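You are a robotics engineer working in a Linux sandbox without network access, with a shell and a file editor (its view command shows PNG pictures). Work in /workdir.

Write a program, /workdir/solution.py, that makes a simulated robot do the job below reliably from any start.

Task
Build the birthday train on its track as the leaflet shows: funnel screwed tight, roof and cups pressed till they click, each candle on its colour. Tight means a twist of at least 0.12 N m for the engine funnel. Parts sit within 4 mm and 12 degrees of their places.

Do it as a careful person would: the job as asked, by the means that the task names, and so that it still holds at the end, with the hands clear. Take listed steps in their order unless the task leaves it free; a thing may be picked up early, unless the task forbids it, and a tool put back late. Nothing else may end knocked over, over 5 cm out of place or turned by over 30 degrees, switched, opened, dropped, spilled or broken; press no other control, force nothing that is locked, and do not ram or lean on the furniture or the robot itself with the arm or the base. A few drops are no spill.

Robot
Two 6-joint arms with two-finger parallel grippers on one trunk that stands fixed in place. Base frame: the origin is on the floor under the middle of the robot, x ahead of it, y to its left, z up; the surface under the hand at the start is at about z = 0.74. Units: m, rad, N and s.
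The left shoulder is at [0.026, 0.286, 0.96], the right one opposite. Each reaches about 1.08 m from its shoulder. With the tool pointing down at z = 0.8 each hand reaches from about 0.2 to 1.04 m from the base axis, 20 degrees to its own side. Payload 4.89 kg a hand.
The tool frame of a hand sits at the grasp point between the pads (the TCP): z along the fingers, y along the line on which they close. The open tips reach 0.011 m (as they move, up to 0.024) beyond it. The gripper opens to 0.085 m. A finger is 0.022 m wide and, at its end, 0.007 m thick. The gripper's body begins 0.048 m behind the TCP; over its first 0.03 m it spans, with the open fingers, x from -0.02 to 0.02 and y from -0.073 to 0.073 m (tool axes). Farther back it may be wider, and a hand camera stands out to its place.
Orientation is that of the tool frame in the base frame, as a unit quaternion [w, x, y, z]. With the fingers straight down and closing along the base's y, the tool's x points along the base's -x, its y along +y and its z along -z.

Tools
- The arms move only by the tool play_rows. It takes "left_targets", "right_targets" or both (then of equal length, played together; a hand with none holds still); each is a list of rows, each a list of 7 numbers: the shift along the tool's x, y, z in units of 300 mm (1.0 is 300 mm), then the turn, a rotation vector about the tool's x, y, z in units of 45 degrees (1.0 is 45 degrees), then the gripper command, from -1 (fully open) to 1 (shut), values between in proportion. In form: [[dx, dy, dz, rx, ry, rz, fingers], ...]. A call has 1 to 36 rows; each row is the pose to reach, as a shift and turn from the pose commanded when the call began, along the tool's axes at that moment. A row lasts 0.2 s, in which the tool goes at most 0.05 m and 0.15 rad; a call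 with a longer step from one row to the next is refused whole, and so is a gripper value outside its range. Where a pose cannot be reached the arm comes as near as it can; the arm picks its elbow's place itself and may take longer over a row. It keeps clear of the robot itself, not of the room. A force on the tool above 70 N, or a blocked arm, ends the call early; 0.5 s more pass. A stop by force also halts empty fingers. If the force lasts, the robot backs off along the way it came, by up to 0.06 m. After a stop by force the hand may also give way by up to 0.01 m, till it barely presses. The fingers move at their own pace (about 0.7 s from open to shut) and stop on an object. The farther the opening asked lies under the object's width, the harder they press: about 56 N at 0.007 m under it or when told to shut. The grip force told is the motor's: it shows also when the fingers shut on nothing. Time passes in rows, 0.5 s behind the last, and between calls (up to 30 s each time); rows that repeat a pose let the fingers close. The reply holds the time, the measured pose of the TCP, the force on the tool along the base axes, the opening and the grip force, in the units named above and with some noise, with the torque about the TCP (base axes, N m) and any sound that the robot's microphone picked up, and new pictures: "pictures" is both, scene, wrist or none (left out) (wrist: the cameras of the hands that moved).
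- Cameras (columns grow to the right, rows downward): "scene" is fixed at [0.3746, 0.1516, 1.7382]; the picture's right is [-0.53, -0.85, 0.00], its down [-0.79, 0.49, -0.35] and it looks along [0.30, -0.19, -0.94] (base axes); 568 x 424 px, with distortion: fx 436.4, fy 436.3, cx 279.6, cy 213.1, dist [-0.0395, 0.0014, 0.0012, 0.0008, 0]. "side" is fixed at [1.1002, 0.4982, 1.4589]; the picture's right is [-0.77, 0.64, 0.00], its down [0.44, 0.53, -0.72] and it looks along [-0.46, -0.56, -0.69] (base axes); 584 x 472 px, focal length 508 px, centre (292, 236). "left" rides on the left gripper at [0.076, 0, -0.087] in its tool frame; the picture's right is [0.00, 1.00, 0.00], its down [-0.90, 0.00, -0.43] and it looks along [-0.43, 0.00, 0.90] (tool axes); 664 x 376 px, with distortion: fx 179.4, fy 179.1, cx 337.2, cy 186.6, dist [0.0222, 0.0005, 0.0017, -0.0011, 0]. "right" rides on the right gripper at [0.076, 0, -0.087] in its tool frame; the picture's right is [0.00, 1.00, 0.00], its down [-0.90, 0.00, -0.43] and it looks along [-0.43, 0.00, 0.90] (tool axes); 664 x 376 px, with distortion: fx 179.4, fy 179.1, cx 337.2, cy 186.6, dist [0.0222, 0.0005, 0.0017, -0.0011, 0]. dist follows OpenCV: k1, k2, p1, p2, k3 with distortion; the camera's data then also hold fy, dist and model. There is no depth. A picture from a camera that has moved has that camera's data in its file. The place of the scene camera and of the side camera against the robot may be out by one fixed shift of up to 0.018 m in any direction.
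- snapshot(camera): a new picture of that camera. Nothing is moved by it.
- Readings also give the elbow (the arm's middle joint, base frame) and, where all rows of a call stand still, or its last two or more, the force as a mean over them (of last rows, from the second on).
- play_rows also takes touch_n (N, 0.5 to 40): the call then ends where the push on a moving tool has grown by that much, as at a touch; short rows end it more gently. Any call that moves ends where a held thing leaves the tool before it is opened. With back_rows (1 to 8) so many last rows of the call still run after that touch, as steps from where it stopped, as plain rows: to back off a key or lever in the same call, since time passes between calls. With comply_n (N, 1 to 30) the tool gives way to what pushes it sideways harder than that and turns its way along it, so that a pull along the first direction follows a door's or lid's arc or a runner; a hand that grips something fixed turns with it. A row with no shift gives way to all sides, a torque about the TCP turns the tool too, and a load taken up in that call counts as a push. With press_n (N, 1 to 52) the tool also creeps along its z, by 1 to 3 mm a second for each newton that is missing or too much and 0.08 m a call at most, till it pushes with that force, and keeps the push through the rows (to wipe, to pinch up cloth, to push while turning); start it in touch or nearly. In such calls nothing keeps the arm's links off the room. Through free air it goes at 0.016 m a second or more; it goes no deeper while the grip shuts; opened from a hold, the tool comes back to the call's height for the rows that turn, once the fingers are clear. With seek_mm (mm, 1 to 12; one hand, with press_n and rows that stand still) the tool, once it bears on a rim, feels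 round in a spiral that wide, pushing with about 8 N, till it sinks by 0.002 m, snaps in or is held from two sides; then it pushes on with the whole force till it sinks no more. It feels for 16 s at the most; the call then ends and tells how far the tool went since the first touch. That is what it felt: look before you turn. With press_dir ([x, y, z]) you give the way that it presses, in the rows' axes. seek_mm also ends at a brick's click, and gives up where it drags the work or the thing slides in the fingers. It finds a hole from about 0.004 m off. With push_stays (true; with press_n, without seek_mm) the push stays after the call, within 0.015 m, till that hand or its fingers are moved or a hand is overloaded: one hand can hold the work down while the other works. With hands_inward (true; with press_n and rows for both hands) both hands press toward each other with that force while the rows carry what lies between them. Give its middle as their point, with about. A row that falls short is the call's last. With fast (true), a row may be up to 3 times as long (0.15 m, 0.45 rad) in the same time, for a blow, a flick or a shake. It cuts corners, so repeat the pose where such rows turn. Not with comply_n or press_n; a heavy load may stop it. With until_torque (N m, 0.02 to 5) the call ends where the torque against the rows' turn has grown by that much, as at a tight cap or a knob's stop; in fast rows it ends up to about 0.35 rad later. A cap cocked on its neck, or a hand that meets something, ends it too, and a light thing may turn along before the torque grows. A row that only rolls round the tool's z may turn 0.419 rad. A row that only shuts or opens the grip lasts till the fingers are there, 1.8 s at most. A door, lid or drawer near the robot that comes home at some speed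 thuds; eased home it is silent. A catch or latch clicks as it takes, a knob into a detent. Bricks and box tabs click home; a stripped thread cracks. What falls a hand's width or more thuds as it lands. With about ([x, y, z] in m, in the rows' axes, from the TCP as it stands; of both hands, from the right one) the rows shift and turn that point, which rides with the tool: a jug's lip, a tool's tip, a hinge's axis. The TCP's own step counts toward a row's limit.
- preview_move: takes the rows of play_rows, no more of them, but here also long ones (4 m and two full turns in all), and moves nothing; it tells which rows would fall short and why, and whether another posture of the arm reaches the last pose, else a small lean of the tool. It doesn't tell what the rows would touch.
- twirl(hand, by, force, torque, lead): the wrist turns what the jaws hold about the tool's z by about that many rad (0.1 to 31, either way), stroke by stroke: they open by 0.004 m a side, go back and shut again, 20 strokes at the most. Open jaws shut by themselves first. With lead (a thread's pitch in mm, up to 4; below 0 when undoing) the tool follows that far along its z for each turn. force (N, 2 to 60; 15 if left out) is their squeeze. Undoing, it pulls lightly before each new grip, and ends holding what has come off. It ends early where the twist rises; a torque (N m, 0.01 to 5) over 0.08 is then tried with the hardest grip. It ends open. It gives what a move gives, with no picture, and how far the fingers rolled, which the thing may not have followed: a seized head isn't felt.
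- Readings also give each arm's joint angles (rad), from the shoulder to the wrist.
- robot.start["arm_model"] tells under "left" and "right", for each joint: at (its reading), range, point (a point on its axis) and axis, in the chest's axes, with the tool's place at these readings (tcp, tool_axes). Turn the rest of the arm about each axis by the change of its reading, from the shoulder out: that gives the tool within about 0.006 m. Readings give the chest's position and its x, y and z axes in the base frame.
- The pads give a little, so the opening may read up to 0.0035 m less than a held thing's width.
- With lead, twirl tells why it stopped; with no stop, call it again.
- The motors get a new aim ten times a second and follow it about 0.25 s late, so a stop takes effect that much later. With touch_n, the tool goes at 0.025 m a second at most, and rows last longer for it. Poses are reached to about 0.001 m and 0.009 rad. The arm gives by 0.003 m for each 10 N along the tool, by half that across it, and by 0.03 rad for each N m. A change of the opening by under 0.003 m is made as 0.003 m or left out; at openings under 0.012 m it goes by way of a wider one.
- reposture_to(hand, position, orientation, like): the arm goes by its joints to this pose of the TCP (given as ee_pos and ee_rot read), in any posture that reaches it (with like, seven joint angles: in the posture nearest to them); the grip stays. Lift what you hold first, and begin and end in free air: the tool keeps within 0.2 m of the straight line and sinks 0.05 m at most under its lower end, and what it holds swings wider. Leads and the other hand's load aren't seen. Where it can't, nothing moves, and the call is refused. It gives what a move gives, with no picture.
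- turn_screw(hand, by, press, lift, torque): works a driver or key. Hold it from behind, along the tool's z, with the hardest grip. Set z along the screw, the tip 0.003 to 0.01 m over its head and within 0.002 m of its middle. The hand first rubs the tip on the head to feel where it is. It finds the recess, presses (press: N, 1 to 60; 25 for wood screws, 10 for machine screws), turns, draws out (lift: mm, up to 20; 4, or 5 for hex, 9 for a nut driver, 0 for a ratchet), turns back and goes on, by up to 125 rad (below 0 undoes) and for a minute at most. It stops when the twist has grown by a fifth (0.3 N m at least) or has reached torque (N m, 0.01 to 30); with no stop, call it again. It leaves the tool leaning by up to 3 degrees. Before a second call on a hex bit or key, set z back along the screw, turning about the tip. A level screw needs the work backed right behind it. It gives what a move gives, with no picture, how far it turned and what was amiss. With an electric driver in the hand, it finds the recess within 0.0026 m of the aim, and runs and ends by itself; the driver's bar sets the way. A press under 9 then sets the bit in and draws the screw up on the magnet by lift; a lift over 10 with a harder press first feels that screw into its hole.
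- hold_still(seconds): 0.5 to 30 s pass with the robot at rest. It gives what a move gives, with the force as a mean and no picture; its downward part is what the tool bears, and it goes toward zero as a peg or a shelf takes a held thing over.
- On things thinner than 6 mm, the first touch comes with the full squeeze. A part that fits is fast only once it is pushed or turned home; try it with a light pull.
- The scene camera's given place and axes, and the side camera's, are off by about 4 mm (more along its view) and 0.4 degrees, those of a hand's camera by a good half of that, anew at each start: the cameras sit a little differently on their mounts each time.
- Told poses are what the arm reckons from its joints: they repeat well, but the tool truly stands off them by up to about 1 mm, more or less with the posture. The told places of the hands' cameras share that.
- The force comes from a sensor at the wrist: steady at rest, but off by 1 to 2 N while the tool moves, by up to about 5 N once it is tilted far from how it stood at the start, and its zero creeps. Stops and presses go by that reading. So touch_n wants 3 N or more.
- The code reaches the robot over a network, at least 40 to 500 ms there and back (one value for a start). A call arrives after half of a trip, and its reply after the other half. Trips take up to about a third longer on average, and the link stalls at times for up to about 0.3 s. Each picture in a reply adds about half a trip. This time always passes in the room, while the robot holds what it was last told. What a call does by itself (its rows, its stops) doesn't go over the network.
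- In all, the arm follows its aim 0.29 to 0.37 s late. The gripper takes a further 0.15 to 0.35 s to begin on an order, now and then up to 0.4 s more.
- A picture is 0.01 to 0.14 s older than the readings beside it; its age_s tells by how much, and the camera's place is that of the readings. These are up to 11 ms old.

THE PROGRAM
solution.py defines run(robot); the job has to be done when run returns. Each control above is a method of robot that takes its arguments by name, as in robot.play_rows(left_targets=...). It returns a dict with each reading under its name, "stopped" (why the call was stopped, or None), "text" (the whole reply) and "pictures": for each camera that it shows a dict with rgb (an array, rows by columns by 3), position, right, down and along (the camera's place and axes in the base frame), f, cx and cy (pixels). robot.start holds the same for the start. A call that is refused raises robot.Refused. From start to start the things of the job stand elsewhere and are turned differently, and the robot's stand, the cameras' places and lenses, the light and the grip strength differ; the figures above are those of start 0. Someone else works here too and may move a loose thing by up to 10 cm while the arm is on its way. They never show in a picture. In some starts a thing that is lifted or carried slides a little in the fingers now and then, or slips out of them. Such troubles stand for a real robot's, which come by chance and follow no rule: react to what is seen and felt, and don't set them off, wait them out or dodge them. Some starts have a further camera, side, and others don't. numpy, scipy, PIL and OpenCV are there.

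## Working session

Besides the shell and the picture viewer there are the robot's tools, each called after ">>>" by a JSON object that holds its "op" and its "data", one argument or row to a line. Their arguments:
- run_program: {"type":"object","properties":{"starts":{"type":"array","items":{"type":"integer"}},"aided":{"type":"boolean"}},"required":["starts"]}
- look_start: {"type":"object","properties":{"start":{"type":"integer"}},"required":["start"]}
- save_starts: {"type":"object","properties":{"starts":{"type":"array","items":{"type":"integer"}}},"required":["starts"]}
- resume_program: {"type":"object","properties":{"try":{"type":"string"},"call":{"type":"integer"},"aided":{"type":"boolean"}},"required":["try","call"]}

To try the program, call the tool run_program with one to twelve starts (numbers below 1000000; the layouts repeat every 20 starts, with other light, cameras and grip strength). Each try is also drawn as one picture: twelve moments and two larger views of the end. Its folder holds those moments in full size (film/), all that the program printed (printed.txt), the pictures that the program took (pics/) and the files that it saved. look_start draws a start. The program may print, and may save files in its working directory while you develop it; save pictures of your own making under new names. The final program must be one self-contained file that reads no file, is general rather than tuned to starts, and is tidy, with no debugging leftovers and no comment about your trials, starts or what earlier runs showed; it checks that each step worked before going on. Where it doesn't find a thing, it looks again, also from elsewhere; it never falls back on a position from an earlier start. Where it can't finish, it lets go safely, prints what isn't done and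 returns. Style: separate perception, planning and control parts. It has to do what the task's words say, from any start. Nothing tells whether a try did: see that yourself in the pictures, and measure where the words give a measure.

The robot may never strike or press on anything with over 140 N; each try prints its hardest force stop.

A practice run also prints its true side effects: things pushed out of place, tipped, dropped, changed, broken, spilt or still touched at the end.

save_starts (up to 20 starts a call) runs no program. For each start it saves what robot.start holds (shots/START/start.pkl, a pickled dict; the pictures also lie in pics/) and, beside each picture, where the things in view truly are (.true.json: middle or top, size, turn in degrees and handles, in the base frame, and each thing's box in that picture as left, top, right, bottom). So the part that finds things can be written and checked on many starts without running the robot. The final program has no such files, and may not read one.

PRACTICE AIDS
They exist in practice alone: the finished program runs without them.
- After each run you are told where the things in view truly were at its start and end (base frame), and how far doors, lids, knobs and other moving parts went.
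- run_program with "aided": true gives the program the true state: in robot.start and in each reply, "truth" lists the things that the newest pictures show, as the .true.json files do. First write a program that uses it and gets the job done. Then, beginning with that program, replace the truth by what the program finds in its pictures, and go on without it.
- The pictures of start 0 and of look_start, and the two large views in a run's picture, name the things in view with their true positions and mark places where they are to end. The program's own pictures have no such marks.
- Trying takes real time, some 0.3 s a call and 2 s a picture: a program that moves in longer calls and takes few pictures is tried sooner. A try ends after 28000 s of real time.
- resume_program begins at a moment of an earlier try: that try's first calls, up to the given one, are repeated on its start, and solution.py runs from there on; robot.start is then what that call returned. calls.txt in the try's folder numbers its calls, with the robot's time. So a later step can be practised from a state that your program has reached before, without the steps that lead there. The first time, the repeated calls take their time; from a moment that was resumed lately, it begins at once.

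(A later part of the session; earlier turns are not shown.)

>>> {"op": "run_program", "data": {
  "starts": [31,40,41,42,43,45,46,47,48,49,50,51]
}}

```text
start 31: the program ran to its end; ended at 814 s after 320 calls; force stops 0; side effects: none; picture: runs/022_start31/film.png
truly, at the start (base frame, m): train track middle [0.846, -0.033, 0.759], turned -90.0 degrees; engine chassis middle [0.717, 0.087, 0.774], turned 117.0 degrees; engine boiler middle [0.962, 0.452, 0.758], turned -108.0 degrees; engine cab middle [0.605, 0.201, 0.76], turned -96.0 degrees; train wagon middle [0.71, -0.345, 0.754], turned 97.0 degrees; birthday candle middle [0.892, -0.406, 0.78], turned -88.0 degrees; train wagon middle [0.569, 0.092, 0.754], turned 132.0 degrees; birthday candle middle [0.808, -0.409, 0.78], turned -88.0 degrees; train wagon middle [0.579, -0.017, 0.754], turned -164.0 degrees; birthday candle middle [0.934, -0.405, 0.78], turned -88.0 degrees; train wagon middle [0.582, -0.174, 0.754], turned 76.0 degrees; birthday candle middle [0.85, -0.407, 0.78], turned -88.0 degrees; sun figure middle [0.875, 0.329, 0.791], turned -90.0 degrees; number figure middle [0.875, 0.264, 0.791], turned -90.0 degrees; engine funnel middle [0.661, 0.3, 0.754], turned 34.0 degrees; cab roof middle [0.708, 0.23, 0.747], turned 122.0 degrees
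truly, at the end (base frame, m): train track middle [0.846, -0.033, 0.759], turned -90.0 degrees; engine chassis middle [0.83, 0.13, 0.785], turned -90.0 degrees; engine boiler middle [0.83, 0.149, 0.791], turned -90.0 degrees; engine cab middle [0.83, 0.097, 0.793], turned -89.0 degrees; train wagon middle [0.83, 0.027, 0.765], turned -90.0 degrees; birthday candle middle [0.829, 0.027, 0.807], turned -60.0 degrees; train wagon middle [0.83, -0.054, 0.765], turned -89.0 degrees; birthday candle middle [0.83, -0.054, 0.807], turned -62.0 degrees; train wagon middle [0.831, -0.133, 0.765], turned -91.0 degrees; birthday candle middle [0.83, -0.133, 0.807], turned -64.0 degrees; train wagon middle [0.83, -0.213, 0.765], turned -90.0 degrees; birthday candle middle [0.83, -0.213, 0.807], turned -74.0 degrees; sun figure middle [0.885, 0.08, 0.797], turned 90.0 degrees; number figure middle [0.885, -0.105, 0.797], turned -90.0 degrees; engine funnel middle [0.83, 0.151, 0.817], turned 6.0 degrees; cab roof middle [0.83, 0.097, 0.821], turned 90.0 degrees
Done: the train is built

start 40: the program ran to its end; ended at 801 s after 328 calls; force stops 0; side effects: none; picture: runs/022_start40/film.png
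truly, at the start (base frame, m): train track middle [0.796, -0.083, 0.759], turned -90.0 degrees; engine chassis middle [0.678, 0.132, 0.774], turned -94.0 degrees; engine boiler middle [0.654, 0.27, 0.758], turned 8.0 degrees; engine cab middle [0.954, 0.198, 0.76], turned 92.0 degrees; train wagon middle [0.674, -0.013, 0.754], turned -90.0 degrees; birthday candle middle [0.732, -0.428, 0.78], turned -69.0 degrees; train wagon middle [0.537, 0.047, 0.754], turned 8.0 degrees; birthday candle middle [0.654, -0.458, 0.78], turned -69.0 degrees; train wagon middle [0.614, -0.282, 0.754], turned -38.0 degrees; birthday candle middle [0.772, -0.413, 0.78], turned -69.0 degrees; train wagon middle [0.4, 0.024, 0.754], turned -27.0 degrees; birthday candle middle [0.693, -0.443, 0.78], turned -69.0 degrees; sun figure middle [0.831, 0.306, 0.791], turned -74.0 degrees; number figure middle [0.849, 0.243, 0.791], turned -74.0 degrees; engine funnel middle [0.503, -0.171, 0.754], turned -68.0 degrees; cab roof middle [0.665, 0.345, 0.747], turned 149.0 degrees
truly, at the end (base frame, m): train track middle [0.796, -0.083, 0.759], turned -90.0 degrees; engine chassis middle [0.781, 0.081, 0.785], turned -89.0 degrees; engine boiler middle [0.78, 0.1, 0.791], turned -89.0 degrees; engine cab middle [0.781, 0.049, 0.793], turned -179.0 degrees; train wagon middle [0.781, -0.022, 0.765], turned -90.0 degrees; birthday candle middle [0.781, -0.022, 0.807], turned -32.0 degrees; train wagon middle [0.78, -0.102, 0.765], turned -90.0 degrees; birthday candle middle [0.78, -0.103, 0.807], turned -45.0 degrees; train wagon middle [0.779, -0.182, 0.765], turned -90.0 degrees; birthday candle middle [0.779, -0.182, 0.807], turned -39.0 degrees; train wagon middle [0.779, -0.261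, 0.765], turned -90.0 degrees; birthday candle middle [0.779, -0.262, 0.807], turned -59.0 degrees; sun figure middle [0.835, 0.03, 0.797], turned -90.0 degrees; number figure middle [0.835, -0.154, 0.797], turned -90.0 degrees; engine funnel middle [0.78, 0.103, 0.817], turned -53.0 degrees; cab roof middle [0.781, 0.049, 0.821], turned -179.0 degrees
Done: the train is built

start 41: the program ran to its end; ended at 839 s after 349 calls; force stops 0; side effects: none; picture: runs/022_start41/film.png
truly, at the start (base frame, m): train track middle [0.747, -0.059, 0.759], turned -92.0 degrees; engine chassis middle [0.582, 0.35, 0.774], turned 98.0 degrees; engine boiler middle [0.81, 0.443, 0.758], turned -57.0 degrees; engine cab middle [0.647, 0.137, 0.76], turned -67.0 degrees; train wagon middle [0.582, -0.055, 0.754], turned 66.0 degrees; birthday candle middle [0.611, -0.379, 0.78], turned -86.0 degrees; train wagon middle [0.44, 0.125, 0.754], turned -47.0 degrees; birthday candle middle [0.527, -0.385, 0.78], turned -86.0 degrees; train wagon middle [0.637, -0.181, 0.754], turned -95.0 degrees; birthday candle middle [0.653, -0.377, 0.78], turned -86.0 degrees; train wagon middle [0.619, 0.065, 0.754], turned 1.0 degrees; birthday candle middle [0.569, -0.382, 0.78], turned -86.0 degrees; sun figure middle [0.786, 0.342, 0.791], turned -92.0 degrees; number figure middle [0.784, 0.277, 0.791], turned -92.0 degrees; engine funnel middle [0.408, -0.046, 0.754], turned 77.0 degrees; cab roof middle [0.409, 0.283, 0.747], turned 176.0 degrees
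truly, at the end (base frame, m): train track middle [0.747, -0.059, 0.759], turned -91.0 degrees; engine chassis middle [0.736, 0.104, 0.785], turned -91.0 degrees; engine boiler middle [0.736, 0.123, 0.791], turned -91.0 degrees; engine cab middle [0.735, 0.072, 0.793], turned -1.0 degrees; train wagon middle [0.732, 0.001, 0.765], turned -93.0 degrees; birthday candle middle [0.732, 0.001, 0.807], turned -50.0 degrees; train wagon middle [0.73, -0.079, 0.765], turned -92.0 degrees; birthday candle middle [0.73, -0.079, 0.807], turned -62.0 degrees; train wagon middle [0.727, -0.16, 0.765], turned -91.0 degrees; birthday candle middle [0.727, -0.16, 0.807], turned -71.0 degrees; train wagon middle [0.725, -0.241, 0.765], turned -91.0 degrees; birthday candle middle [0.725, -0.241, 0.807], turned -74.0 degrees; sun figure middle [0.789, 0.053, 0.797], turned 88.0 degrees; number figure middle [0.784, -0.131, 0.797], turned -91.0 degrees; engine funnel middle [0.736, 0.126, 0.817], turned 80.0 degrees; cab roof middle [0.735, 0.072, 0.821], turned 179.0 degrees
Setback: the chassis slipped out of the fingers
Done: the train is built

start 42: the program ran to its end; ended at 783 s after 338 calls; force stops 0; side effects: none; picture: runs/022_start42/film.png
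truly, at the start (base frame, m): train track middle [0.746, -0.133, 0.759], turned -90.0 degrees; engine chassis middle [0.562, 0.134, 0.774], turned 28.0 degrees; engine boiler middle [0.839, 0.165, 0.758], turned 166.0 degrees; engine cab middle [0.668, 0.231, 0.76], turned -54.0 degrees; train wagon middle [0.454, -0.085, 0.754], turned -88.0 degrees; birthday candle middle [0.714, -0.501, 0.78], turned -91.0 degrees; train wagon middle [0.503, 0.029, 0.754], turned -162.0 degrees; birthday candle middle [0.63, -0.5, 0.78], turned -91.0 degrees; train wagon middle [0.565, -0.41, 0.754], turned -67.0 degrees; birthday candle middle [0.756, -0.502, 0.78], turned -91.0 degrees; train wagon middle [0.558, -0.206, 0.754], turned 79.0 degrees; birthday candle middle [0.672, -0.501, 0.78], turned -91.0 degrees; sun figure middle [0.74, 0.231, 0.791], turned -76.0 degrees; number figure middle [0.755, 0.168, 0.791], turned -76.0 degrees; engine funnel middle [0.672, 0.294, 0.754], turned -165.0 degrees; cab roof middle [0.544, 0.259, 0.747], turned 101.0 degrees
truly, at the end (base frame, m): train track middle [0.746, -0.133, 0.759], turned -90.0 degrees; engine chassis middle [0.73, 0.031, 0.785], turned -90.0 degrees; engine boiler middle [0.73, 0.051, 0.791], turned -90.0 degrees; engine cab middle [0.729, 0.0, 0.793], turned -90.0 degrees; train wagon middle [0.729, -0.07, 0.765], turned -90.0 degrees; birthday candle middle [0.729, -0.07, 0.807], turned -65.0 degrees; train wagon middle [0.729, -0.151, 0.765], turned -90.0 degrees; birthday candle middle [0.729, -0.151, 0.807], turned -74.0 degrees; train wagon middle [0.729, -0.231, 0.765], turned -90.0 degrees; birthday candle middle [0.728, -0.232, 0.807], turned -75.0 degrees; train wagon middle [0.73, -0.312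, 0.765], turned -89.0 degrees; birthday candle middle [0.731, -0.312, 0.807], turned -75.0 degrees; sun figure middle [0.785, -0.019, 0.797], turned -90.0 degrees; number figure middle [0.785, -0.205, 0.797], turned -90.0 degrees; engine funnel middle [0.73, 0.053, 0.817], turned 168.0 degrees; cab roof middle [0.73, -0.001, 0.821], turned 89.0 degrees
Done: the train is built

start 43: the program ran to its end; ended at 805 s after 327 calls; force stops 0; side effects: none; picture: runs/022_start43/film.png
truly, at the start (base frame, m): train track middle [0.772, -0.082, 0.759], turned -91.0 degrees; engine chassis middle [0.664, 0.349, 0.774], turned 133.0 degrees; engine boiler middle [0.634, -0.073, 0.758], turned 5.0 degrees; engine cab middle [0.433, 0.051, 0.76], turned 146.0 degrees; train wagon middle [0.597, 0.091, 0.754], turned 70.0 degrees; birthday candle middle [0.75, -0.393, 0.78], turned -94.0 degrees; train wagon middle [0.531, -0.074, 0.754], turned 70.0 degrees; birthday candle middle [0.667, -0.387, 0.78], turned -94.0 degrees; train wagon middle [0.61, -0.19, 0.754], turned 10.0 degrees; birthday candle middle [0.792, -0.396, 0.78], turned -94.0 degrees; train wagon middle [0.627, 0.217, 0.754], turned 96.0 degrees; birthday candle middle [0.709, -0.39, 0.78], turned -94.0 degrees; sun figure middle [0.903, 0.175, 0.791], turned -60.0 degrees; number figure middle [0.936, 0.118, 0.791], turned -60.0 degrees; engine funnel middle [0.514, 0.112, 0.754], turned 151.0 degrees; cab roof middle [0.759, 0.229, 0.747], turned -131.0 degrees
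truly, at the end (base frame, m): train track middle [0.772, -0.082, 0.759], turned -91.0 degrees; engine chassis middle [0.759, 0.082, 0.785], turned -90.0 degrees; engine boiler middle [0.759, 0.102, 0.791], turned -90.0 degrees; engine cab middle [0.76, 0.05, 0.793], turned -179.0 degrees; train wagon middle [0.757, -0.02, 0.765], turned -92.0 degrees; birthday candle middle [0.757, -0.019, 0.807], turned -63.0 degrees; train wagon middle [0.755, -0.101, 0.765], turned -91.0 degrees; birthday candle middle [0.755, -0.101, 0.807], turned -69.0 degrees; train wagon middle [0.754, -0.18, 0.765], turned -90.0 degrees; birthday candle middle [0.753, -0.18, 0.807], turned -75.0 degrees; train wagon middle [0.754, -0.26, 0.765], turned -91.0 degrees; birthday candle middle [0.754, -0.26, 0.807], turned -90.0 degrees; sun figure middle [0.813, 0.031, 0.797], turned -91.0 degrees; number figure middle [0.809, -0.154, 0.797], turned -91.0 degrees; engine funnel middle [0.759, 0.104, 0.817], turned 147.0 degrees; cab roof middle [0.759, 0.05, 0.821], turned -89.0 degrees
Done: the train is built

start 45: the program ran to its end; ended at 799 s after 341 calls; force stops 0; side effects: none; picture: runs/022_start45/film.png
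truly, at the start (base frame, m): train track middle [0.788, -0.082, 0.759], turned -87.0 degrees; engine chassis middle [0.565, 0.09, 0.774], turned -166.0 degrees; engine boiler middle [0.714, 0.229, 0.758], turned 110.0 degrees; engine cab middle [0.673, 0.022, 0.76], turned -7.0 degrees; train wagon middle [0.67, -0.143, 0.754], turned -89.0 degrees; birthday candle middle [0.761, -0.463, 0.78], turned -111.0 degrees; train wagon middle [0.469, -0.172, 0.754], turned -89.0 degrees; birthday candle middle [0.683, -0.433, 0.78], turned -111.0 degrees; train wagon middle [0.666, -0.313, 0.754], turned -83.0 degrees; birthday candle middle [0.801, -0.477, 0.78], turned -111.0 degrees; train wagon middle [0.594, -0.017, 0.754], turned -79.0 degrees; birthday candle middle [0.722, -0.448, 0.78], turned -111.0 degrees; sun figure middle [0.966, 0.271, 0.791], turned -129.0 degrees; number figure middle [0.926, 0.22, 0.791], turned -129.0 degrees; engine funnel middle [0.503, -0.094, 0.754], turned 99.0 degrees; cab roof middle [0.753, 0.352, 0.747], turned -172.0 degrees
truly, at the end (base frame, m): train track middle [0.788, -0.082, 0.759], turned -87.0 degrees; engine chassis middle [0.764, 0.081, 0.785], turned -87.0 degrees; engine boiler middle [0.762, 0.1, 0.791], turned -87.0 degrees; train wagon middle [0.768, -0.022, 0.765], turned -88.0 degrees; birthday candle middle [0.768, -0.022, 0.807], turned -75.0 degrees; train wagon middle [0.772, -0.103, 0.765], turned -86.0 degrees; birthday candle middle [0.771, -0.103, 0.807], turned -86.0 degrees; train wagon middle [0.776, -0.184, 0.765], turned -87.0 degrees; birthday candle middle [0.776, -0.183, 0.807], turned -97.0 degrees; train wagon middle [0.78, -0.263, 0.765], turned -86.0 degrees; birthday candle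 middle [0.78, -0.263, 0.807], turned -86.0 degrees; sun figure middle [0.82, 0.033, 0.797], turned 93.0 degrees; number figure middle [0.83, -0.152, 0.797], turned -87.0 degrees; engine funnel middle [0.762, 0.102, 0.817], turned 115.0 degrees; cab roof middle [0.765, 0.048, 0.821], turned -177.0 degrees; candle cup middle [0.776, -0.184, 0.778], turned -109.0 degrees
Done: the train is built

start 46: the program ran to its end; ended at 1025 s after 426 calls; force stops 0; side effects: none; picture: runs/022_start46/film.png
truly, at the start (base frame, m): train track middle [0.896, -0.133, 0.759], turned -90.0 degrees; engine chassis middle [0.652, 0.238, 0.774], turned -137.0 degrees; engine boiler middle [0.888, 0.304, 0.758], turned -25.0 degrees; engine cab middle [0.845, 0.149, 0.76], turned 166.0 degrees; train wagon middle [0.528, -0.107, 0.754], turned 177.0 degrees; birthday candle middle [0.859, -0.434, 0.78], turned -90.0 degrees; train wagon middle [0.75, -0.203, 0.754], turned -58.0 degrees; birthday candle middle [0.775, -0.435, 0.78], turned -90.0 degrees; train wagon middle [0.775, -0.321, 0.754], turned -88.0 degrees; birthday candle middle [0.901, -0.434, 0.78], turned -90.0 degrees; train wagon middle [0.743, 0.006, 0.754], turned -122.0 degrees; birthday candle middle [0.817, -0.435, 0.78], turned -90.0 degrees; sun figure middle [0.933, 0.223, 0.791], turned -92.0 degrees; number figure middle [0.931, 0.158, 0.791], turned -92.0 degrees; engine funnel middle [1.028, 0.22, 0.754], turned -88.0 degrees; cab roof middle [0.614, 0.117, 0.747], turned -110.0 degrees
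truly, at the end (base frame, m): train track middle [0.896, -0.133, 0.759], turned -90.0 degrees; engine chassis middle [0.881, 0.03, 0.785], turned -89.0 degrees; engine boiler middle [0.881, 0.05, 0.791], turned -90.0 degrees; engine cab middle [0.881, -0.002, 0.793], turned 0.0 degrees; train wagon middle [0.881, -0.072, 0.765], turned -90.0 degrees; birthday candle middle [0.881, -0.073, 0.807], turned -60.0 degrees; train wagon middle [0.88, -0.152, 0.765], turned -91.0 degrees; birthday candle middle [0.879, -0.152, 0.807], turned -61.0 degrees; train wagon middle [0.879, -0.233, 0.765], turned -89.0 degrees; birthday candle middle [0.879, -0.233, 0.807], turned -80.0 degrees; train wagon middle [0.881, -0.313, 0.765], turned -90.0 degrees; birthday candle middle [0.881, -0.313, 0.807], turned -81.0 degrees; sun figure middle [0.933, 0.226, 0.792], turned -92.0 degrees; number figure middle [0.932, 0.178, 0.795], turned -90.0 degrees; engine funnel middle [0.881, 0.052, 0.817], turned 150.0 degrees; cab roof middle [0.881, -0.002, 0.821], turned 90.0 degrees
Setback: the number does not go in
Setback: no grasp brings the number to its place
Setback: no grasp brings the number to its place
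Setback: no grasp brings the number to its place
Setback: no grasp brings the number to its place
Setback: no grasp brings the number to its place
Setback: no grasp brings the number to its place
Setback: no grasp brings the number to its place
Giving up: too many setbacks
Not done: number, sun

start 47: the program ran to its end; ended at 748 s after 323 calls; force stops 0; side effects: none; picture: runs/022_start47/film.png
truly, at the start (base frame, m): train track middle [0.787, -0.082, 0.759], turned -91.0 degrees; engine chassis middle [0.704, 0.36, 0.774], turned 117.0 degrees; engine boiler middle [0.511, 0.202, 0.758], turned 78.0 degrees; engine cab middle [0.673, 0.248, 0.76], turned -79.0 degrees; train wagon middle [0.472, -0.173, 0.754], turned 64.0 degrees; birthday candle middle [0.735, -0.394, 0.78], turned -67.0 degrees; train wagon middle [0.499, -0.027, 0.754], turned 38.0 degrees; birthday candle middle [0.658, -0.427, 0.78], turned -67.0 degrees; train wagon middle [0.462, -0.284, 0.754], turned 18.0 degrees; birthday candle middle [0.773, -0.377, 0.78], turned -67.0 degrees; train wagon middle [0.639, 0.015, 0.754], turned -149.0 degrees; birthday candle middle [0.696, -0.411, 0.78], turned -67.0 degrees; sun figure middle [0.916, 0.292, 0.791], turned -114.0 degrees; number figure middle [0.89, 0.233, 0.791], turned -114.0 degrees; engine funnel middle [0.796, 0.204, 0.754], turned -90.0 degrees; cab roof middle [0.674, 0.109, 0.747], turned 156.0 degrees
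truly, at the end (base frame, m): train track middle [0.787, -0.082, 0.759], turned -91.0 degrees; engine chassis middle [0.776, 0.082, 0.785], turned -91.0 degrees; engine boiler middle [0.775, 0.101, 0.791], turned -91.0 degrees; engine cab middle [0.775, 0.05, 0.793], turned -91.0 degrees; train wagon middle [0.773, -0.021, 0.765], turned -91.0 degrees; birthday candle middle [0.773, -0.02, 0.807], turned -47.0 degrees; train wagon middle [0.771, -0.1, 0.765], turned -92.0 degrees; birthday candle middle [0.771, -0.1, 0.807], turned -38.0 degrees; train wagon middle [0.768, -0.18, 0.765], turned -91.0 degrees; birthday candle middle [0.768, -0.18, 0.807], turned -46.0 degrees; train wagon middle [0.765, -0.259, 0.765], turned -92.0 degrees; birthday candle middle [0.765, -0.259, 0.807], turned -60.0 degrees; sun figure middle [0.829, 0.03, 0.797], turned 89.0 degrees; number figure middle [0.824, -0.155, 0.797], turned -92.0 degrees; engine funnel middle [0.776, 0.104, 0.817], turned -107.0 degrees; cab roof middle [0.775, 0.05, 0.821], turned 179.0 degrees
Done: the train is built

start 48: the program ran to its end; ended at 774 s after 335 calls; force stops 0; side effects: none; picture: runs/022_start48/film.png
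truly, at the start (base frame, m): train track middle [0.846, 0.025, 0.759], turned -90.0 degrees; engine chassis middle [0.531, 0.19, 0.774], turned -6.0 degrees; engine boiler middle [0.777, 0.355, 0.758], turned -6.0 degrees; engine cab middle [0.913, 0.433, 0.76], turned 26.0 degrees; train wagon middle [0.727, -0.11, 0.754], turned -79.0 degrees; birthday candle middle [0.762, -0.259, 0.78], turned -91.0 degrees; train wagon middle [0.684, 0.196, 0.754], turned 76.0 degrees; birthday candle middle [0.678, -0.257, 0.78], turned -91.0 degrees; train wagon middle [0.703, 0.078, 0.754], turned 31.0 degrees; birthday candle middle [0.804, -0.259, 0.78], turned -91.0 degrees; train wagon middle [0.589, -0.121, 0.754], turned 10.0 degrees; birthday candle middle [0.72, -0.258, 0.78], turned -91.0 degrees; sun figure middle [0.954, 0.284, 0.791], turned -71.0 degrees; number figure middle [0.975, 0.222, 0.791], turned -71.0 degrees; engine funnel middle [0.552, 0.089, 0.754], turned 78.0 degrees; cab roof middle [0.729, 0.453, 0.747], turned 172.0 degrees
truly, at the end (base frame, m): train track middle [0.846, 0.025, 0.759], turned -90.0 degrees; engine chassis middle [0.829, 0.189, 0.785], turned -89.0 degrees; engine boiler middle [0.829, 0.208, 0.791], turned -89.0 degrees; engine cab middle [0.829, 0.157, 0.793], turned 1.0 degrees; train wagon middle [0.83, 0.088, 0.765], turned -90.0 degrees; birthday candle middle [0.83, 0.088, 0.807], turned 141.0 degrees; train wagon middle [0.829, 0.007, 0.765], turned -90.0 degrees; birthday candle middle [0.829, 0.007, 0.807], turned -75.0 degrees; train wagon middle [0.829, -0.074, 0.765], turned -89.0 degrees; birthday candle middle [0.829, -0.074, 0.807], turned -75.0 degrees; train wagon middle [0.831, -0.154, 0.765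], turned -89.0 degrees; birthday candle middle [0.83, -0.154, 0.807], turned -80.0 degrees; sun figure middle [0.884, 0.139, 0.797], turned -89.0 degrees; number figure middle [0.885, -0.047, 0.797], turned -89.0 degrees; engine funnel middle [0.828, 0.211, 0.817], turned 86.0 degrees; cab roof middle [0.83, 0.157, 0.821], turned -179.0 degrees
Done: the train is built

start 49: the program ran to its end; ended at 868 s after 331 calls; force stops 0; side effects: none; picture: runs/022_start49/film.png
truly, at the start (base frame, m): train track middle [0.796, -0.083, 0.759], turned -90.0 degrees; engine chassis middle [0.632, 0.118, 0.774], turned 3.0 degrees; engine boiler middle [0.717, 0.303, 0.758], turned -26.0 degrees; engine cab middle [0.904, 0.276, 0.76], turned 75.0 degrees; train wagon middle [0.47, -0.16, 0.754], turned -138.0 degrees; birthday candle middle [0.791, -0.414, 0.78], turned -87.0 degrees; train wagon middle [0.614, 0.0, 0.754], turned 124.0 degrees; birthday candle middle [0.707, -0.418, 0.78], turned -87.0 degrees; train wagon middle [0.603, -0.317, 0.754], turned 178.0 degrees; birthday candle middle [0.833, -0.412, 0.78], turned -87.0 degrees; train wagon middle [0.491, -0.038, 0.754], turned 102.0 degrees; birthday candle middle [0.749, -0.416, 0.78], turned -87.0 degrees; sun figure middle [0.82, 0.326, 0.791], turned -74.0 degrees; number figure middle [0.838, 0.263, 0.791], turned -74.0 degrees; engine funnel middle [0.542, 0.22, 0.754], turned -121.0 degrees; cab roof middle [0.722, 0.23, 0.747], turned -66.0 degrees
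truly, at the end (base frame, m): train track middle [0.796, -0.083, 0.759], turned -90.0 degrees; engine chassis middle [0.781, 0.082, 0.785], turned -89.0 degrees; engine boiler middle [0.78, 0.1, 0.791], turned -89.0 degrees; engine cab middle [0.781, 0.05, 0.793], turned 91.0 degrees; train wagon middle [0.781, -0.021, 0.765], turned -91.0 degrees; birthday candle middle [0.781, -0.021, 0.807], turned -61.0 degrees; train wagon middle [0.779, -0.102, 0.765], turned -90.0 degrees; birthday candle middle [0.779, -0.102, 0.807], turned -60.0 degrees; train wagon middle [0.78, -0.183, 0.765], turned -89.0 degrees; birthday candle middle [0.779, -0.183, 0.807], turned -74.0 degrees; train wagon middle [0.781, -0.262, 0.765], turned -90.0 degrees; birthday candle middle [0.78, -0.262, 0.807], turned -82.0 degrees; sun figure middle [0.835, 0.03, 0.797], turned -90.0 degrees; number figure middle [0.835, -0.154, 0.797], turned -90.0 degrees; engine funnel middle [0.78, 0.103, 0.817], turned -148.0 degrees; cab roof middle [0.781, 0.049, 0.821], turned -90.0 degrees
Done: the train is built

start 50: the program ran to its end; ended at 752 s after 323 calls; force stops 0; side effects: none; picture: runs/022_start50/film.png
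truly, at the start (base frame, m): train track middle [0.746, 0.017, 0.759], turned -90.0 degrees; engine chassis middle [0.623, 0.122, 0.774], turned -94.0 degrees; engine boiler middle [0.773, 0.32, 0.758], turned 52.0 degrees; engine cab middle [0.759, 0.427, 0.76], turned -11.0 degrees; train wagon middle [0.497, -0.333, 0.754], turned 34.0 degrees; birthday candle middle [0.684, -0.314, 0.78], turned -101.0 degrees; train wagon middle [0.445, 0.134, 0.754], turned -91.0 degrees; birthday candle middle [0.602, -0.299, 0.78], turned -101.0 degrees; train wagon middle [0.587, -0.038, 0.754], turned -55.0 degrees; birthday candle middle [0.726, -0.322, 0.78], turned -101.0 degrees; train wagon middle [0.439, 0.019, 0.754], turned -75.0 degrees; birthday candle middle [0.643, -0.306, 0.78], turned -101.0 degrees; sun figure middle [0.909, 0.366, 0.791], turned -119.0 degrees; number figure middle [0.878, 0.309, 0.791], turned -119.0 degrees; engine funnel middle [0.52, 0.411, 0.754], turned -121.0 degrees; cab roof middle [0.504, 0.276, 0.747], turned -32.0 degrees
truly, at the end (base frame, m): train track middle [0.746, 0.017, 0.759], turned -90.0 degrees; engine chassis middle [0.73, 0.18, 0.785], turned -89.0 degrees; engine boiler middle [0.73, 0.199, 0.791], turned -89.0 degrees; engine cab middle [0.731, 0.148, 0.793], turned 1.0 degrees; train wagon middle [0.731, 0.078, 0.765], turned -90.0 degrees; birthday candle middle [0.731, 0.078, 0.807], turned -78.0 degrees; train wagon middle [0.731, -0.002, 0.765], turned -90.0 degrees; birthday candle middle [0.73, -0.002, 0.807], turned -89.0 degrees; train wagon middle [0.73, -0.082, 0.765], turned -90.0 degrees; birthday candle middle [0.73, -0.082, 0.807], turned -90.0 degrees; train wagon middle [0.73, -0.163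, 0.765], turned -90.0 degrees; birthday candle middle [0.73, -0.163, 0.807], turned -80.0 degrees; sun figure middle [0.785, 0.13, 0.797], turned 90.0 degrees; number figure middle [0.785, -0.055, 0.797], turned -90.0 degrees; engine funnel middle [0.73, 0.202, 0.817], turned -163.0 degrees; cab roof middle [0.731, 0.148, 0.821], turned 1.0 degrees
Done: the train is built

start 51: the program ran to its end; ended at 862 s after 321 calls; force stops 0; side effects: none; picture: runs/022_start51/film.png
truly, at the start (base frame, m): train track middle [0.846, -0.033, 0.759], turned -90.0 degrees; engine chassis middle [0.717, 0.087, 0.774], turned 117.0 degrees; engine boiler middle [0.962, 0.452, 0.758], turned -108.0 degrees; engine cab middle [0.605, 0.201, 0.76], turned -96.0 degrees; train wagon middle [0.71, -0.345, 0.754], turned 97.0 degrees; birthday candle middle [0.892, -0.406, 0.78], turned -88.0 degrees; train wagon middle [0.569, 0.092, 0.754], turned 132.0 degrees; birthday candle middle [0.808, -0.409, 0.78], turned -88.0 degrees; train wagon middle [0.579, -0.017, 0.754], turned -164.0 degrees; birthday candle middle [0.934, -0.405, 0.78], turned -88.0 degrees; train wagon middle [0.582, -0.174, 0.754], turned 76.0 degrees; birthday candle middle [0.85, -0.407, 0.78], turned -88.0 degrees; sun figure middle [0.875, 0.329, 0.791], turned -90.0 degrees; number figure middle [0.875, 0.264, 0.791], turned -90.0 degrees; engine funnel middle [0.661, 0.3, 0.754], turned 34.0 degrees; cab roof middle [0.708, 0.23, 0.747], turned 122.0 degrees
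truly, at the end (base frame, m): train track middle [0.846, -0.033, 0.759], turned -90.0 degrees; engine chassis middle [0.831, 0.13, 0.785], turned -90.0 degrees; engine boiler middle [0.83, 0.15, 0.791], turned -90.0 degrees; engine cab middle [0.831, 0.099, 0.793], turned -90.0 degrees; train wagon middle [0.831, 0.029, 0.765], turned -90.0 degrees; birthday candle middle [0.831, 0.029, 0.807], turned -60.0 degrees; train wagon middle [0.83, -0.052, 0.765], turned -91.0 degrees; birthday candle middle [0.829, -0.052, 0.807], turned -61.0 degrees; train wagon middle [0.829, -0.132, 0.765], turned -89.0 degrees; birthday candle middle [0.829, -0.132, 0.807], turned -58.0 degrees; train wagon middle [0.83, -0.213, 0.765], turned -89.0 degrees; birthday candle middle [0.829, -0.213, 0.807], turned -84.0 degrees; sun figure middle [0.885, 0.08, 0.797], turned 90.0 degrees; number figure middle [0.885, -0.105, 0.797], turned -91.0 degrees; engine funnel middle [0.831, 0.152, 0.817], turned 0.0 degrees; cab roof middle [0.831, 0.098, 0.821], turned 91.0 degrees
Done: the train is built
```

```bash
cd /workdir; ls; ls runs | tail -15; wc -l src/*.py; ls runs/022_start46 | head -80; tail -120 runs/022_start46/log.txt
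```

```text
dev
old
pics
runs
shots
solution.py
src
start0
view
021_start38
021_start39
021_start44
022_start31
022_start40
022_start41
022_start42
022_start43
022_start45
022_start46
022_start47
022_start48
022_start49
022_start50
022_start51
   263 src/a_geometry.py
    32 src/b1_gripper.py
   188 src/b_shapes.py
   202 src/c_vision.py
   279 src/d_fitting.py
   299 src/e_world.py
   376 src/f_planning.py
   172 src/g_control.py
   422 src/h_job.py
  2233 total
calls.txt
d000_leaf_28.pkl
d001_pick_31.pkl
d002_inhand_37.pkl
d003_target_37.pkl
d004_placed_42.pkl
d005_pick_44.pkl
d006_inhand_51.pkl
d007_target_51.pkl
d008_placed_56.pkl
d009_pick_59.pkl
d010_inhand_65.pkl
d011_target_65.pkl
d012_placed_70.pkl
d013_pick_73.pkl
d014_inhand_78.pkl
d015_placed_83.pkl
d016_pick_85.pkl
d017_inhand_91.pkl
d018_target_91.pkl
d019_pick_100.pkl
d020_inhand_107.pkl
d021_target_107.pkl
d022_placed_112.pkl
d023_pick_125.pkl
d024_inhand_131.pkl
d025_target_131.pkl
d026_placed_136.pkl
d027_pick_138.pkl
d028_inhand_144.pkl
d029_target_144.pkl
d030_placed_149.pkl
d031_pick_151.pkl
d032_inhand_157.pkl
d033_target_157.pkl
d034_placed_162.pkl
d035_pick_164.pkl
d036_inhand_170.pkl
d037_target_170.pkl
d038_placed_175.pkl
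d039_pick_177.pkl
d040_inhand_183.pkl
d041_target_183.pkl
d042_placed_191.pkl
d043_pick_203.pkl
d044_inhand_209.pkl
d045_target_209.pkl
d046_placed_213.pkl
d047_pick_223.pkl
d048_inhand_229.pkl
d049_target_229.pkl
d050_placed_234.pkl
d051_pick_245.pkl
d052_inhand_251.pkl
d053_target_251.pkl
d054_placed_256.pkl
d055_pick_264.pkl
d056_inhand_270.pkl
d057_target_270.pkl
d058_placed_275.pkl
d059_pick_277.pkl
d060_inhand_283.pkl
d061_target_283.pkl
d062_placed_288.pkl
d063_pick_290.pkl
d064_inhand_296.pkl
d065_target_296.pkl
d066_placed_301.pkl
d067_pick_303.pkl
d068_inhand_309.pkl
d069_target_309.pkl
d070_placed_314.pkl
d071_pick_317.pkl
d072_inhand_323.pkl
d073_target_323.pkl
d074_inhand_334.pkl
d075_target_334.pkl
d076_inhand_345.pkl
d077_target_345.pkl
film
  pressed (-0.14 0.50 0.05)(0.23 -0.34 -0.19) F (-4.7 -0.4 35.9) M [-0.07, 0.26, 0.02] gap 0.0 heard: snap
  t 523.5 cpu 66 call 201
-- cup 2 seen True m0.74 *m0.75(-0.73 -0.47 0.05)(0.00 -0.03 0.78) (0.621 -0.115 0.740)
  grip right y tilt 0 gap 26.4 F (0.6 0.5 0.7) N 55.1 
  inhand *m0.77(0.03 0.09 -0.06)(0.01 -0.09 0.00) m0.78(0.12 0.08 -0.24)(0.02 -0.08 0.00) m0.82(0.30 0.07 0.17)(-0.01 1.42 -0.00) gap 26.4
  target True m0.72(-0.23 -0.22 0.27)(-0.05 -0.06 0.03)
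  felt (0.37 0.38 0.36)(0.04 -0.04 -0.06) F (0.0 0.6 1.2) M [-0.09, 0.01, 0.02] gap 26.4 stopped in row 9 (right hand): touch
  placed cup 2 m0.58  (-0.31 0.68 0.98)(2.03 0.55 -0.10) 
  felt (0.04 -0.17 0.65)(0.11 0.02 0.12) F (0.3 0.3 1.4) M [-0.06, 0.06, 0.01] gap 0.0 stopped in row 5 (right hand): touch
  pressed (0.44 -0.07 0.45)(0.03 -0.23 0.12) F (-2.0 -0.4 13.1) M [-0.08, 0.15, 0.01] gap 0.0 
  pressed (0.34 0.03 0.35)(0.05 -0.34 0.12) F (-1.3 -0.8 19.7) M [-0.07, 0.11, 0.01] gap 0.0 
  pressed (0.34 -0.17 0.15)(0.30 -0.54 0.12) F (-3.3 0.4 28.4) M [-0.05, 0.16, 0.02] gap 0.0 
  pressed (0.04 -0.27 -0.45)(0.19 -0.55 0.12) F (-2.1 0.6 36.9) M [-0.12, 0.31, 0.0] gap 0.0 heard: snap
  t 559.9 cpu 68 call 221
-- cup 3 seen True m0.72 *m0.72(-0.34 -0.09 0.21)(0.01 -0.03 0.24) (0.666 -0.201 0.740)
  grip right y tilt 0 gap 26.8 F (0.4 0.6 0.6) N 54.3 
  inhand *m0.76(0.19 -0.02 0.03)(-0.01 -0.09 -0.00) m0.78(0.06 -0.06 0.38)(0.01 -0.04 -0.00) m0.79(0.13 -0.04 0.13)(-0.01 -0.25 0.00) gap 26.8
  target True m0.89(-0.82 -0.24 0.28)(0.06 -0.09 0.21)
  felt (-0.28 0.06 0.62)(0.24 0.13 -0.11) F (0.2 0.2 1.8) M [-0.03, 0.05, 0.01] gap 26.8 stopped in row 9 (right hand): touch
  placed cup 3 m0.65  (-0.05 0.72 0.86)(1.86 0.15 -0.13) 
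  felt (-0.10 0.63 1.00)(-0.11 -0.00 -0.14) F (0.4 0.7 1.7) M [-0.09, 0.05, 0.01] gap 0.0 stopped in row 5 (right hand): touch
  pressed (0.30 0.73 0.90)(-0.11 -0.23 -0.14) F (-0.9 0.2 11.5) M [-0.06, 0.08, 0.0] gap 0.0 
  pressed (0.30 0.73 0.70)(-0.11 -0.46 -0.14) F (-2.0 -0.4 20.3) M [-0.08, 0.1, 0.01] gap 0.0 
  pressed (0.30 0.63 -0.10)(-0.11 -0.46 -0.14) F (-3.3 -0.4 27.3) M [-0.11, 0.27, 0.01] gap 0.0 heard: snap
  t 597.4 cpu 71 call 243
-- cup 4 seen True m0.70 *m0.70(-0.35 0.28 0.06)(0.03 0.00 0.08) (0.648 -0.330 0.740)
  grip right y tilt 0 gap 26.8 F (0.5 0.8 1.1) N 54.9 
  inhand *m0.81(-0.21 0.03 -0.20)(0.01 0.04 0.00) gap 26.8
  target True m0.80(-0.14 -0.57 0.06)(0.06 -0.11 0.10)
  felt (0.67 -0.34 1.59)(0.08 -0.23 0.16) F (0.0 0.2 1.8) M [-0.02, 0.04, 0.01] gap 26.8 stopped in row 9 (right hand): touch
  placed cup 4 m0.65  (0.17 0.82 1.06)(1.71 -0.02 0.17) 
  felt (-0.40 -0.09 1.43)(-0.23 -0.12 -0.11) F (0.4 0.5 1.6) M [-0.04, 0.06, 0.02] gap 0.0 stopped in row 5 (right hand): touch
  pressed (0.10 0.01 1.23)(-0.23 0.11 -0.11) F (-1.5 0.0 11.6) M [-0.02, 0.11, 0.02] gap 0.0 
  pressed (-0.20 0.11 0.13)(-0.23 0.11 -0.22) F (-4.3 0.1 19.5) M [-0.06, 0.18, 0.0] gap 0.0 heard: snap
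  t 629.4 cpu 73 call 262
-- pink candle seen True *m0.80(1.01 -0.42 0.09)(0.00 0.01 0.35) m0.80 (0.859 -0.435 0.745)
  grip right y tilt 0 gap 12.0 F (0.4 0.7 0.9) N 36.7 
  inhand *m0.69(0.30 -0.16 0.12)(0.23 0.23 -0.00) m0.67(0.18 -0.16 0.46)(0.22 0.26 -0.00) m0.70(0.24 -0.16 0.53)(0.22 0.71 -0.00) gap 12.0
  target True m0.77(0.17 -0.59 0.13)(-0.08 -0.09 0.11)
  felt (0.18 0.05 -0.12)(-0.21 -0.04 0.27) F (0.7 0.8 1.8) M [-0.11, 0.06, 0.01] gap 12.0 stopped in row 12 (right hand): touch
  placed pink candle m0.63  (0.86 0.79 0.27)(-0.54 -0.61 -0.05) 
  t 652.9 cpu 75 call 275
-- teal candle seen True *m0.63(0.70 -1.10 0.01)(-0.03 0.02 -0.30) m0.62 (0.775 -0.435 0.744)
  grip right y tilt 0 gap 12.0 F (0.3 0.1 1.3) N 40.8 
  inhand *m0.71(0.04 -0.13 -0.07)(0.19 0.20 0.00) m0.70(0.11 -0.12 -0.25)(0.19 0.17 0.00) m0.67(0.18 -0.11 -0.12)(0.18 0.56 0.00) gap 12.0
  target True m0.76(-0.77 -0.27 -0.27)(-0.10 -0.09 -1.15)
  felt (-0.15 -0.10 -0.57)(0.27 -0.37 -0.32) F (0.1 0.8 1.5) M [-0.1, -0.01, 0.02] gap 12.0 stopped in row 12 (right hand): touch
  placed teal candle m0.68  (0.01 -0.18 0.20)(0.30 -0.85 -0.15) 
  t 676.3 cpu 77 call 288
-- yellow candle seen True m0.51 *m0.83(2.37 -0.64 -0.19)(0.00 -0.03 0.77) (0.901 -0.435 0.745)
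  grip right y tilt 0 gap 11.6 F (0.2 0.8 1.2) N 41.5 
  inhand *m0.76(0.19 -0.08 0.09)(0.13 0.12 0.00) m0.79(0.11 -0.07 0.32)(0.13 0.15 0.00) m0.84(2.65 0.06 2.01)(-0.10 8.81 -0.00) gap 11.6
  target True m0.80(-0.39 -0.68 0.38)(-0.05 0.08 0.84)
  felt (0.70 -0.24 -0.91)(-0.04 -0.04 -0.33) F (0.4 0.5 2.0) M [-0.06, 0.09, 0.03] gap 11.6 stopped in row 12 (right hand): touch
  placed yellow candle m0.70  (0.34 -0.13 0.26)(-0.32 0.14 0.02) 
  t 699.9 cpu 79 call 301
-- purple candle seen True m0.69 *m0.69(-1.87 -0.71 -0.10)(-0.01 -0.01 -0.08) (0.816 -0.435 0.745)
  grip right y tilt 0 gap 12.0 F (0.2 0.5 1.1) N 41.0 
  inhand *m0.69(0.10 -0.06 0.02)(0.11 0.11 0.00) m0.71(0.08 -0.06 0.07)(0.11 0.11 0.00) m0.72(0.10 -0.05 0.14)(0.11 0.31 0.00) gap 12.0
  target True m0.82(0.47 -0.17 0.13)(-0.05 0.06 -0.36)
  felt (-0.12 0.27 0.16)(0.11 0.26 -0.13) F (0.7 0.7 2.0) M [-0.09, 0.09, 0.01] gap 12.0 stopped in row 11 (right hand): touch
  placed purple candle m0.62  (-0.30 -0.55 -0.04)(0.32 -0.83 0.05) 
  t 722.1 cpu 81 call 314
-- number seen True *m0.70(-1.63 0.32 0.08)(-0.01 -0.02 -1.51) m0.70 m0.47 (0.931 0.154 0.745)
  grip left y tilt 40 gap 8.0 F (-2.4 0.5 2.2) N 56.0 
  inhand *m0.56(0.09 -0.04 0.09)(-0.05 0.05 -0.01) gap 8.0
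  target True m0.75(0.32 -0.00 0.16)(-0.03 0.08 -0.00)
  felt (-0.08 -0.80 13.72)(-0.01 -0.02 0.17) F (-2.3 0.4 3.0) M [0.18, -0.21, 0.2] gap 8.0 stopped in row 7 (left hand): touch
  felt (0.12 -0.00 13.32)(-0.18 -0.14 0.31) F (-2.1 0.1 3.4) M [0.11, -0.26, 0.22] gap 8.0 stopped in row 3 (left hand): touch
  sought (0.12 0.30 13.22)(-0.44 -0.10 0.20) F (-2.9 0.5 7.8) M [0.05, -0.18, 0.19] gap 8.0 
  felt (0.22 0.10 13.32)(-0.26 -0.07 0.28) F (-2.0 -0.1 3.1) M [0.07, -0.24, 0.19] gap 8.0 stopped in row 3 (left hand): touch
  sought (0.12 1.20 11.92)(-0.88 -0.23 -1.82) F (-2.2 0.4 10.7) M [-0.13, -0.24, 0.2] gap 8.0 the left tool went since the first touch: [-0.0003, 0.0006, -0.0014]
  felt (0.32 1.00 12.22)(-0.22 0.27 -2.35) F (-2.1 -0.3 2.7) M [0.11, -0.24, 0.21] gap 8.0 stopped in row 4 (left hand): touch
  inhand *m0.52(0.56 0.01 0.44)(0.01 0.14 0.02) gap 8.0
  target True m0.77(-0.05 -0.01 0.11)(-0.02 0.05 0.01)
  felt (0.26 -0.45 12.21)(-0.23 -0.19 0.11) F (-1.8 -0.3 2.8) M [0.22, -0.18, 0.17] gap 8.0 stopped in row 7 (left hand): touch
  felt (0.26 -0.25 12.21)(-0.23 -0.19 0.11) F (-2.0 0.0 3.1) M [0.06, -0.24, 0.21] gap 8.0 stopped in row 3 (left hand): touch
  sought (0.26 0.05 12.11)(-0.56 -0.22 0.03) F (-2.3 0.6 7.8) M [0.07, -0.13, 0.15] gap 8.0 
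  felt (0.56 -0.05 12.21)(-0.23 -0.04 0.05) F (-2.3 -0.7 3.0) M [0.08, -0.23, 0.22] gap 8.0 stopped in row 3 (left hand): touch
  sought (2.66 4.15 10.71)(-0.41 0.71 0.21) F (-7.5 2.7 10.9) M [0.0, 0.14, 0.16] gap 8.0 the left tool went since the first touch: [0.0023, 0.0039, -0.0013]
  felt (3.06 3.85 10.81)(-0.23 0.83 0.08) F (-6.1 -0.5 3.9) M [0.04, 0.04, 0.17] gap 8.0 stopped in row 3 (left hand): touch
  inhand *m0.50(0.25 -0.03 0.18)(-0.04 0.04 -0.03) gap 8.0
  target True m0.75(0.14 0.05 0.10)(-0.02 0.04 -0.05)
  felt (0.01 0.33 11.42)(-0.07 0.21 0.27) F (-2.0 0.1 2.6) M [0.03, -0.24, 0.21] gap 8.0 stopped in row 7 (left hand): touch
  felt (0.01 0.53 11.32)(-0.07 0.21 0.27) F (-2.5 0.2 2.5) M [0.01, -0.26, 0.24] gap 8.0 stopped in row 3 (left hand): touch
  sought (0.01 0.73 11.32)(-0.14 0.28 0.24) F (-3.1 1.8 9.3) M [0.09, -0.16, 0.19] gap 8.0 
  felt (0.11 0.83 10.82)(-0.35 0.13 0.30) F (-1.7 0.0 2.8) M [0.15, -0.19, 0.18] gap 8.0 stopped in row 4 (left hand): touch
  sought (0.91 5.73 -2.78)(-0.87 0.59 0.14) F (-2.4 -0.5 2.9) M [0.13, -0.19, 0.2] gap 8.0 the left tool went since the first touch: [0.0007, 0.005, -0.0138] | stopped in row 5 (left hand): it sank and bears again, or is held from two sides; the commanded pose is now the measured one
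  felt (0.91 5.03 -2.48)(-0.32 0.61 0.21) F (-2.8 -0.5 2.5) M [0.1, -0.2, 0.22] gap 8.0 stopped in row 3 (left hand): touch
Setback: the number does not go in
  SETBACK call 354 t 833.5 [('left', 'number', '(0.935 -0.001 0.867)', 0.008, 0), ('right', None, '(0.419 -0.520 1.070)', 0.0204, 0.02)] 
    spot (0.942 0.183 0.787) 0.178
    spot (0.975 0.252 0.755) 0.077
Setback: no grasp brings the number to its place
  SETBACK call 364 t 854.4 [('left', None, '(0.845 0.186 0.874)', 0.0852, 0.085), ('right', None, '(0.419 -0.520 1.070)', 0.0204, 0.02)] 
    spot (0.947 0.181 0.782) 0.117
    spot (0.993 0.243 0.752) 0.016
Setback: no grasp brings the number to its place
  SETBACK call 375 t 884.6 [('left', None, '(0.847 0.209 0.895)', 0.0852, 0.085), ('right', None, '(0.419 -0.520 1.070)', 0.0204, 0.02)] 
    spot (0.946 0.181 0.782) 0.118
    spot (0.992 0.242 0.752) 0.016
Setback: no grasp brings the number to its place
  SETBACK call 385 t 912.2 [('left', None, '(0.847 0.209 0.896)', 0.0852, 0.085), ('right', None, '(0.419 -0.519 1.070)', 0.0204, 0.02)] 
    spot (0.946 0.182 0.782) 0.114
Setback: no grasp brings the number to its place
  SETBACK call 395 t 939.7 [('left', None, '(0.847 0.210 0.896)', 0.0852, 0.085), ('right', None, '(0.419 -0.519 1.070)', 0.0204, 0.02)] 
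    spot (0.947 0.181 0.782) 0.118
    spot (0.993 0.243 0.752) 0.015
Setback: no grasp brings the number to its place
  SETBACK call 405 t 966.8 [('left', None, '(0.848 0.209 0.895)', 0.0852, 0.085), ('right', None, '(0.419 -0.519 1.070)', 0.0204, 0.02)] 
    spot (0.946 0.182 0.782) 0.114
    spot (0.993 0.243 0.752) 0.016
Setback: no grasp brings the number to its place
  SETBACK call 415 t 994.3 [('left', None, '(0.848 0.210 0.896)', 0.0852, 0.085), ('right', None, '(0.419 -0.519 1.070)', 0.0204, 0.02)] 
    spot (0.946 0.181 0.782) 0.116
    spot (0.991 0.241 0.752) 0.015
Setback: no grasp brings the number to its place
  SETBACK call 425 t 1021.4 [('left', None, '(0.847 0.210 0.896)', 0.0852, 0.085), ('right', None, '(0.419 -0.520 1.070)', 0.0204, 0.02)] 
Giving up: too many setbacks
Not done: number, sun
```

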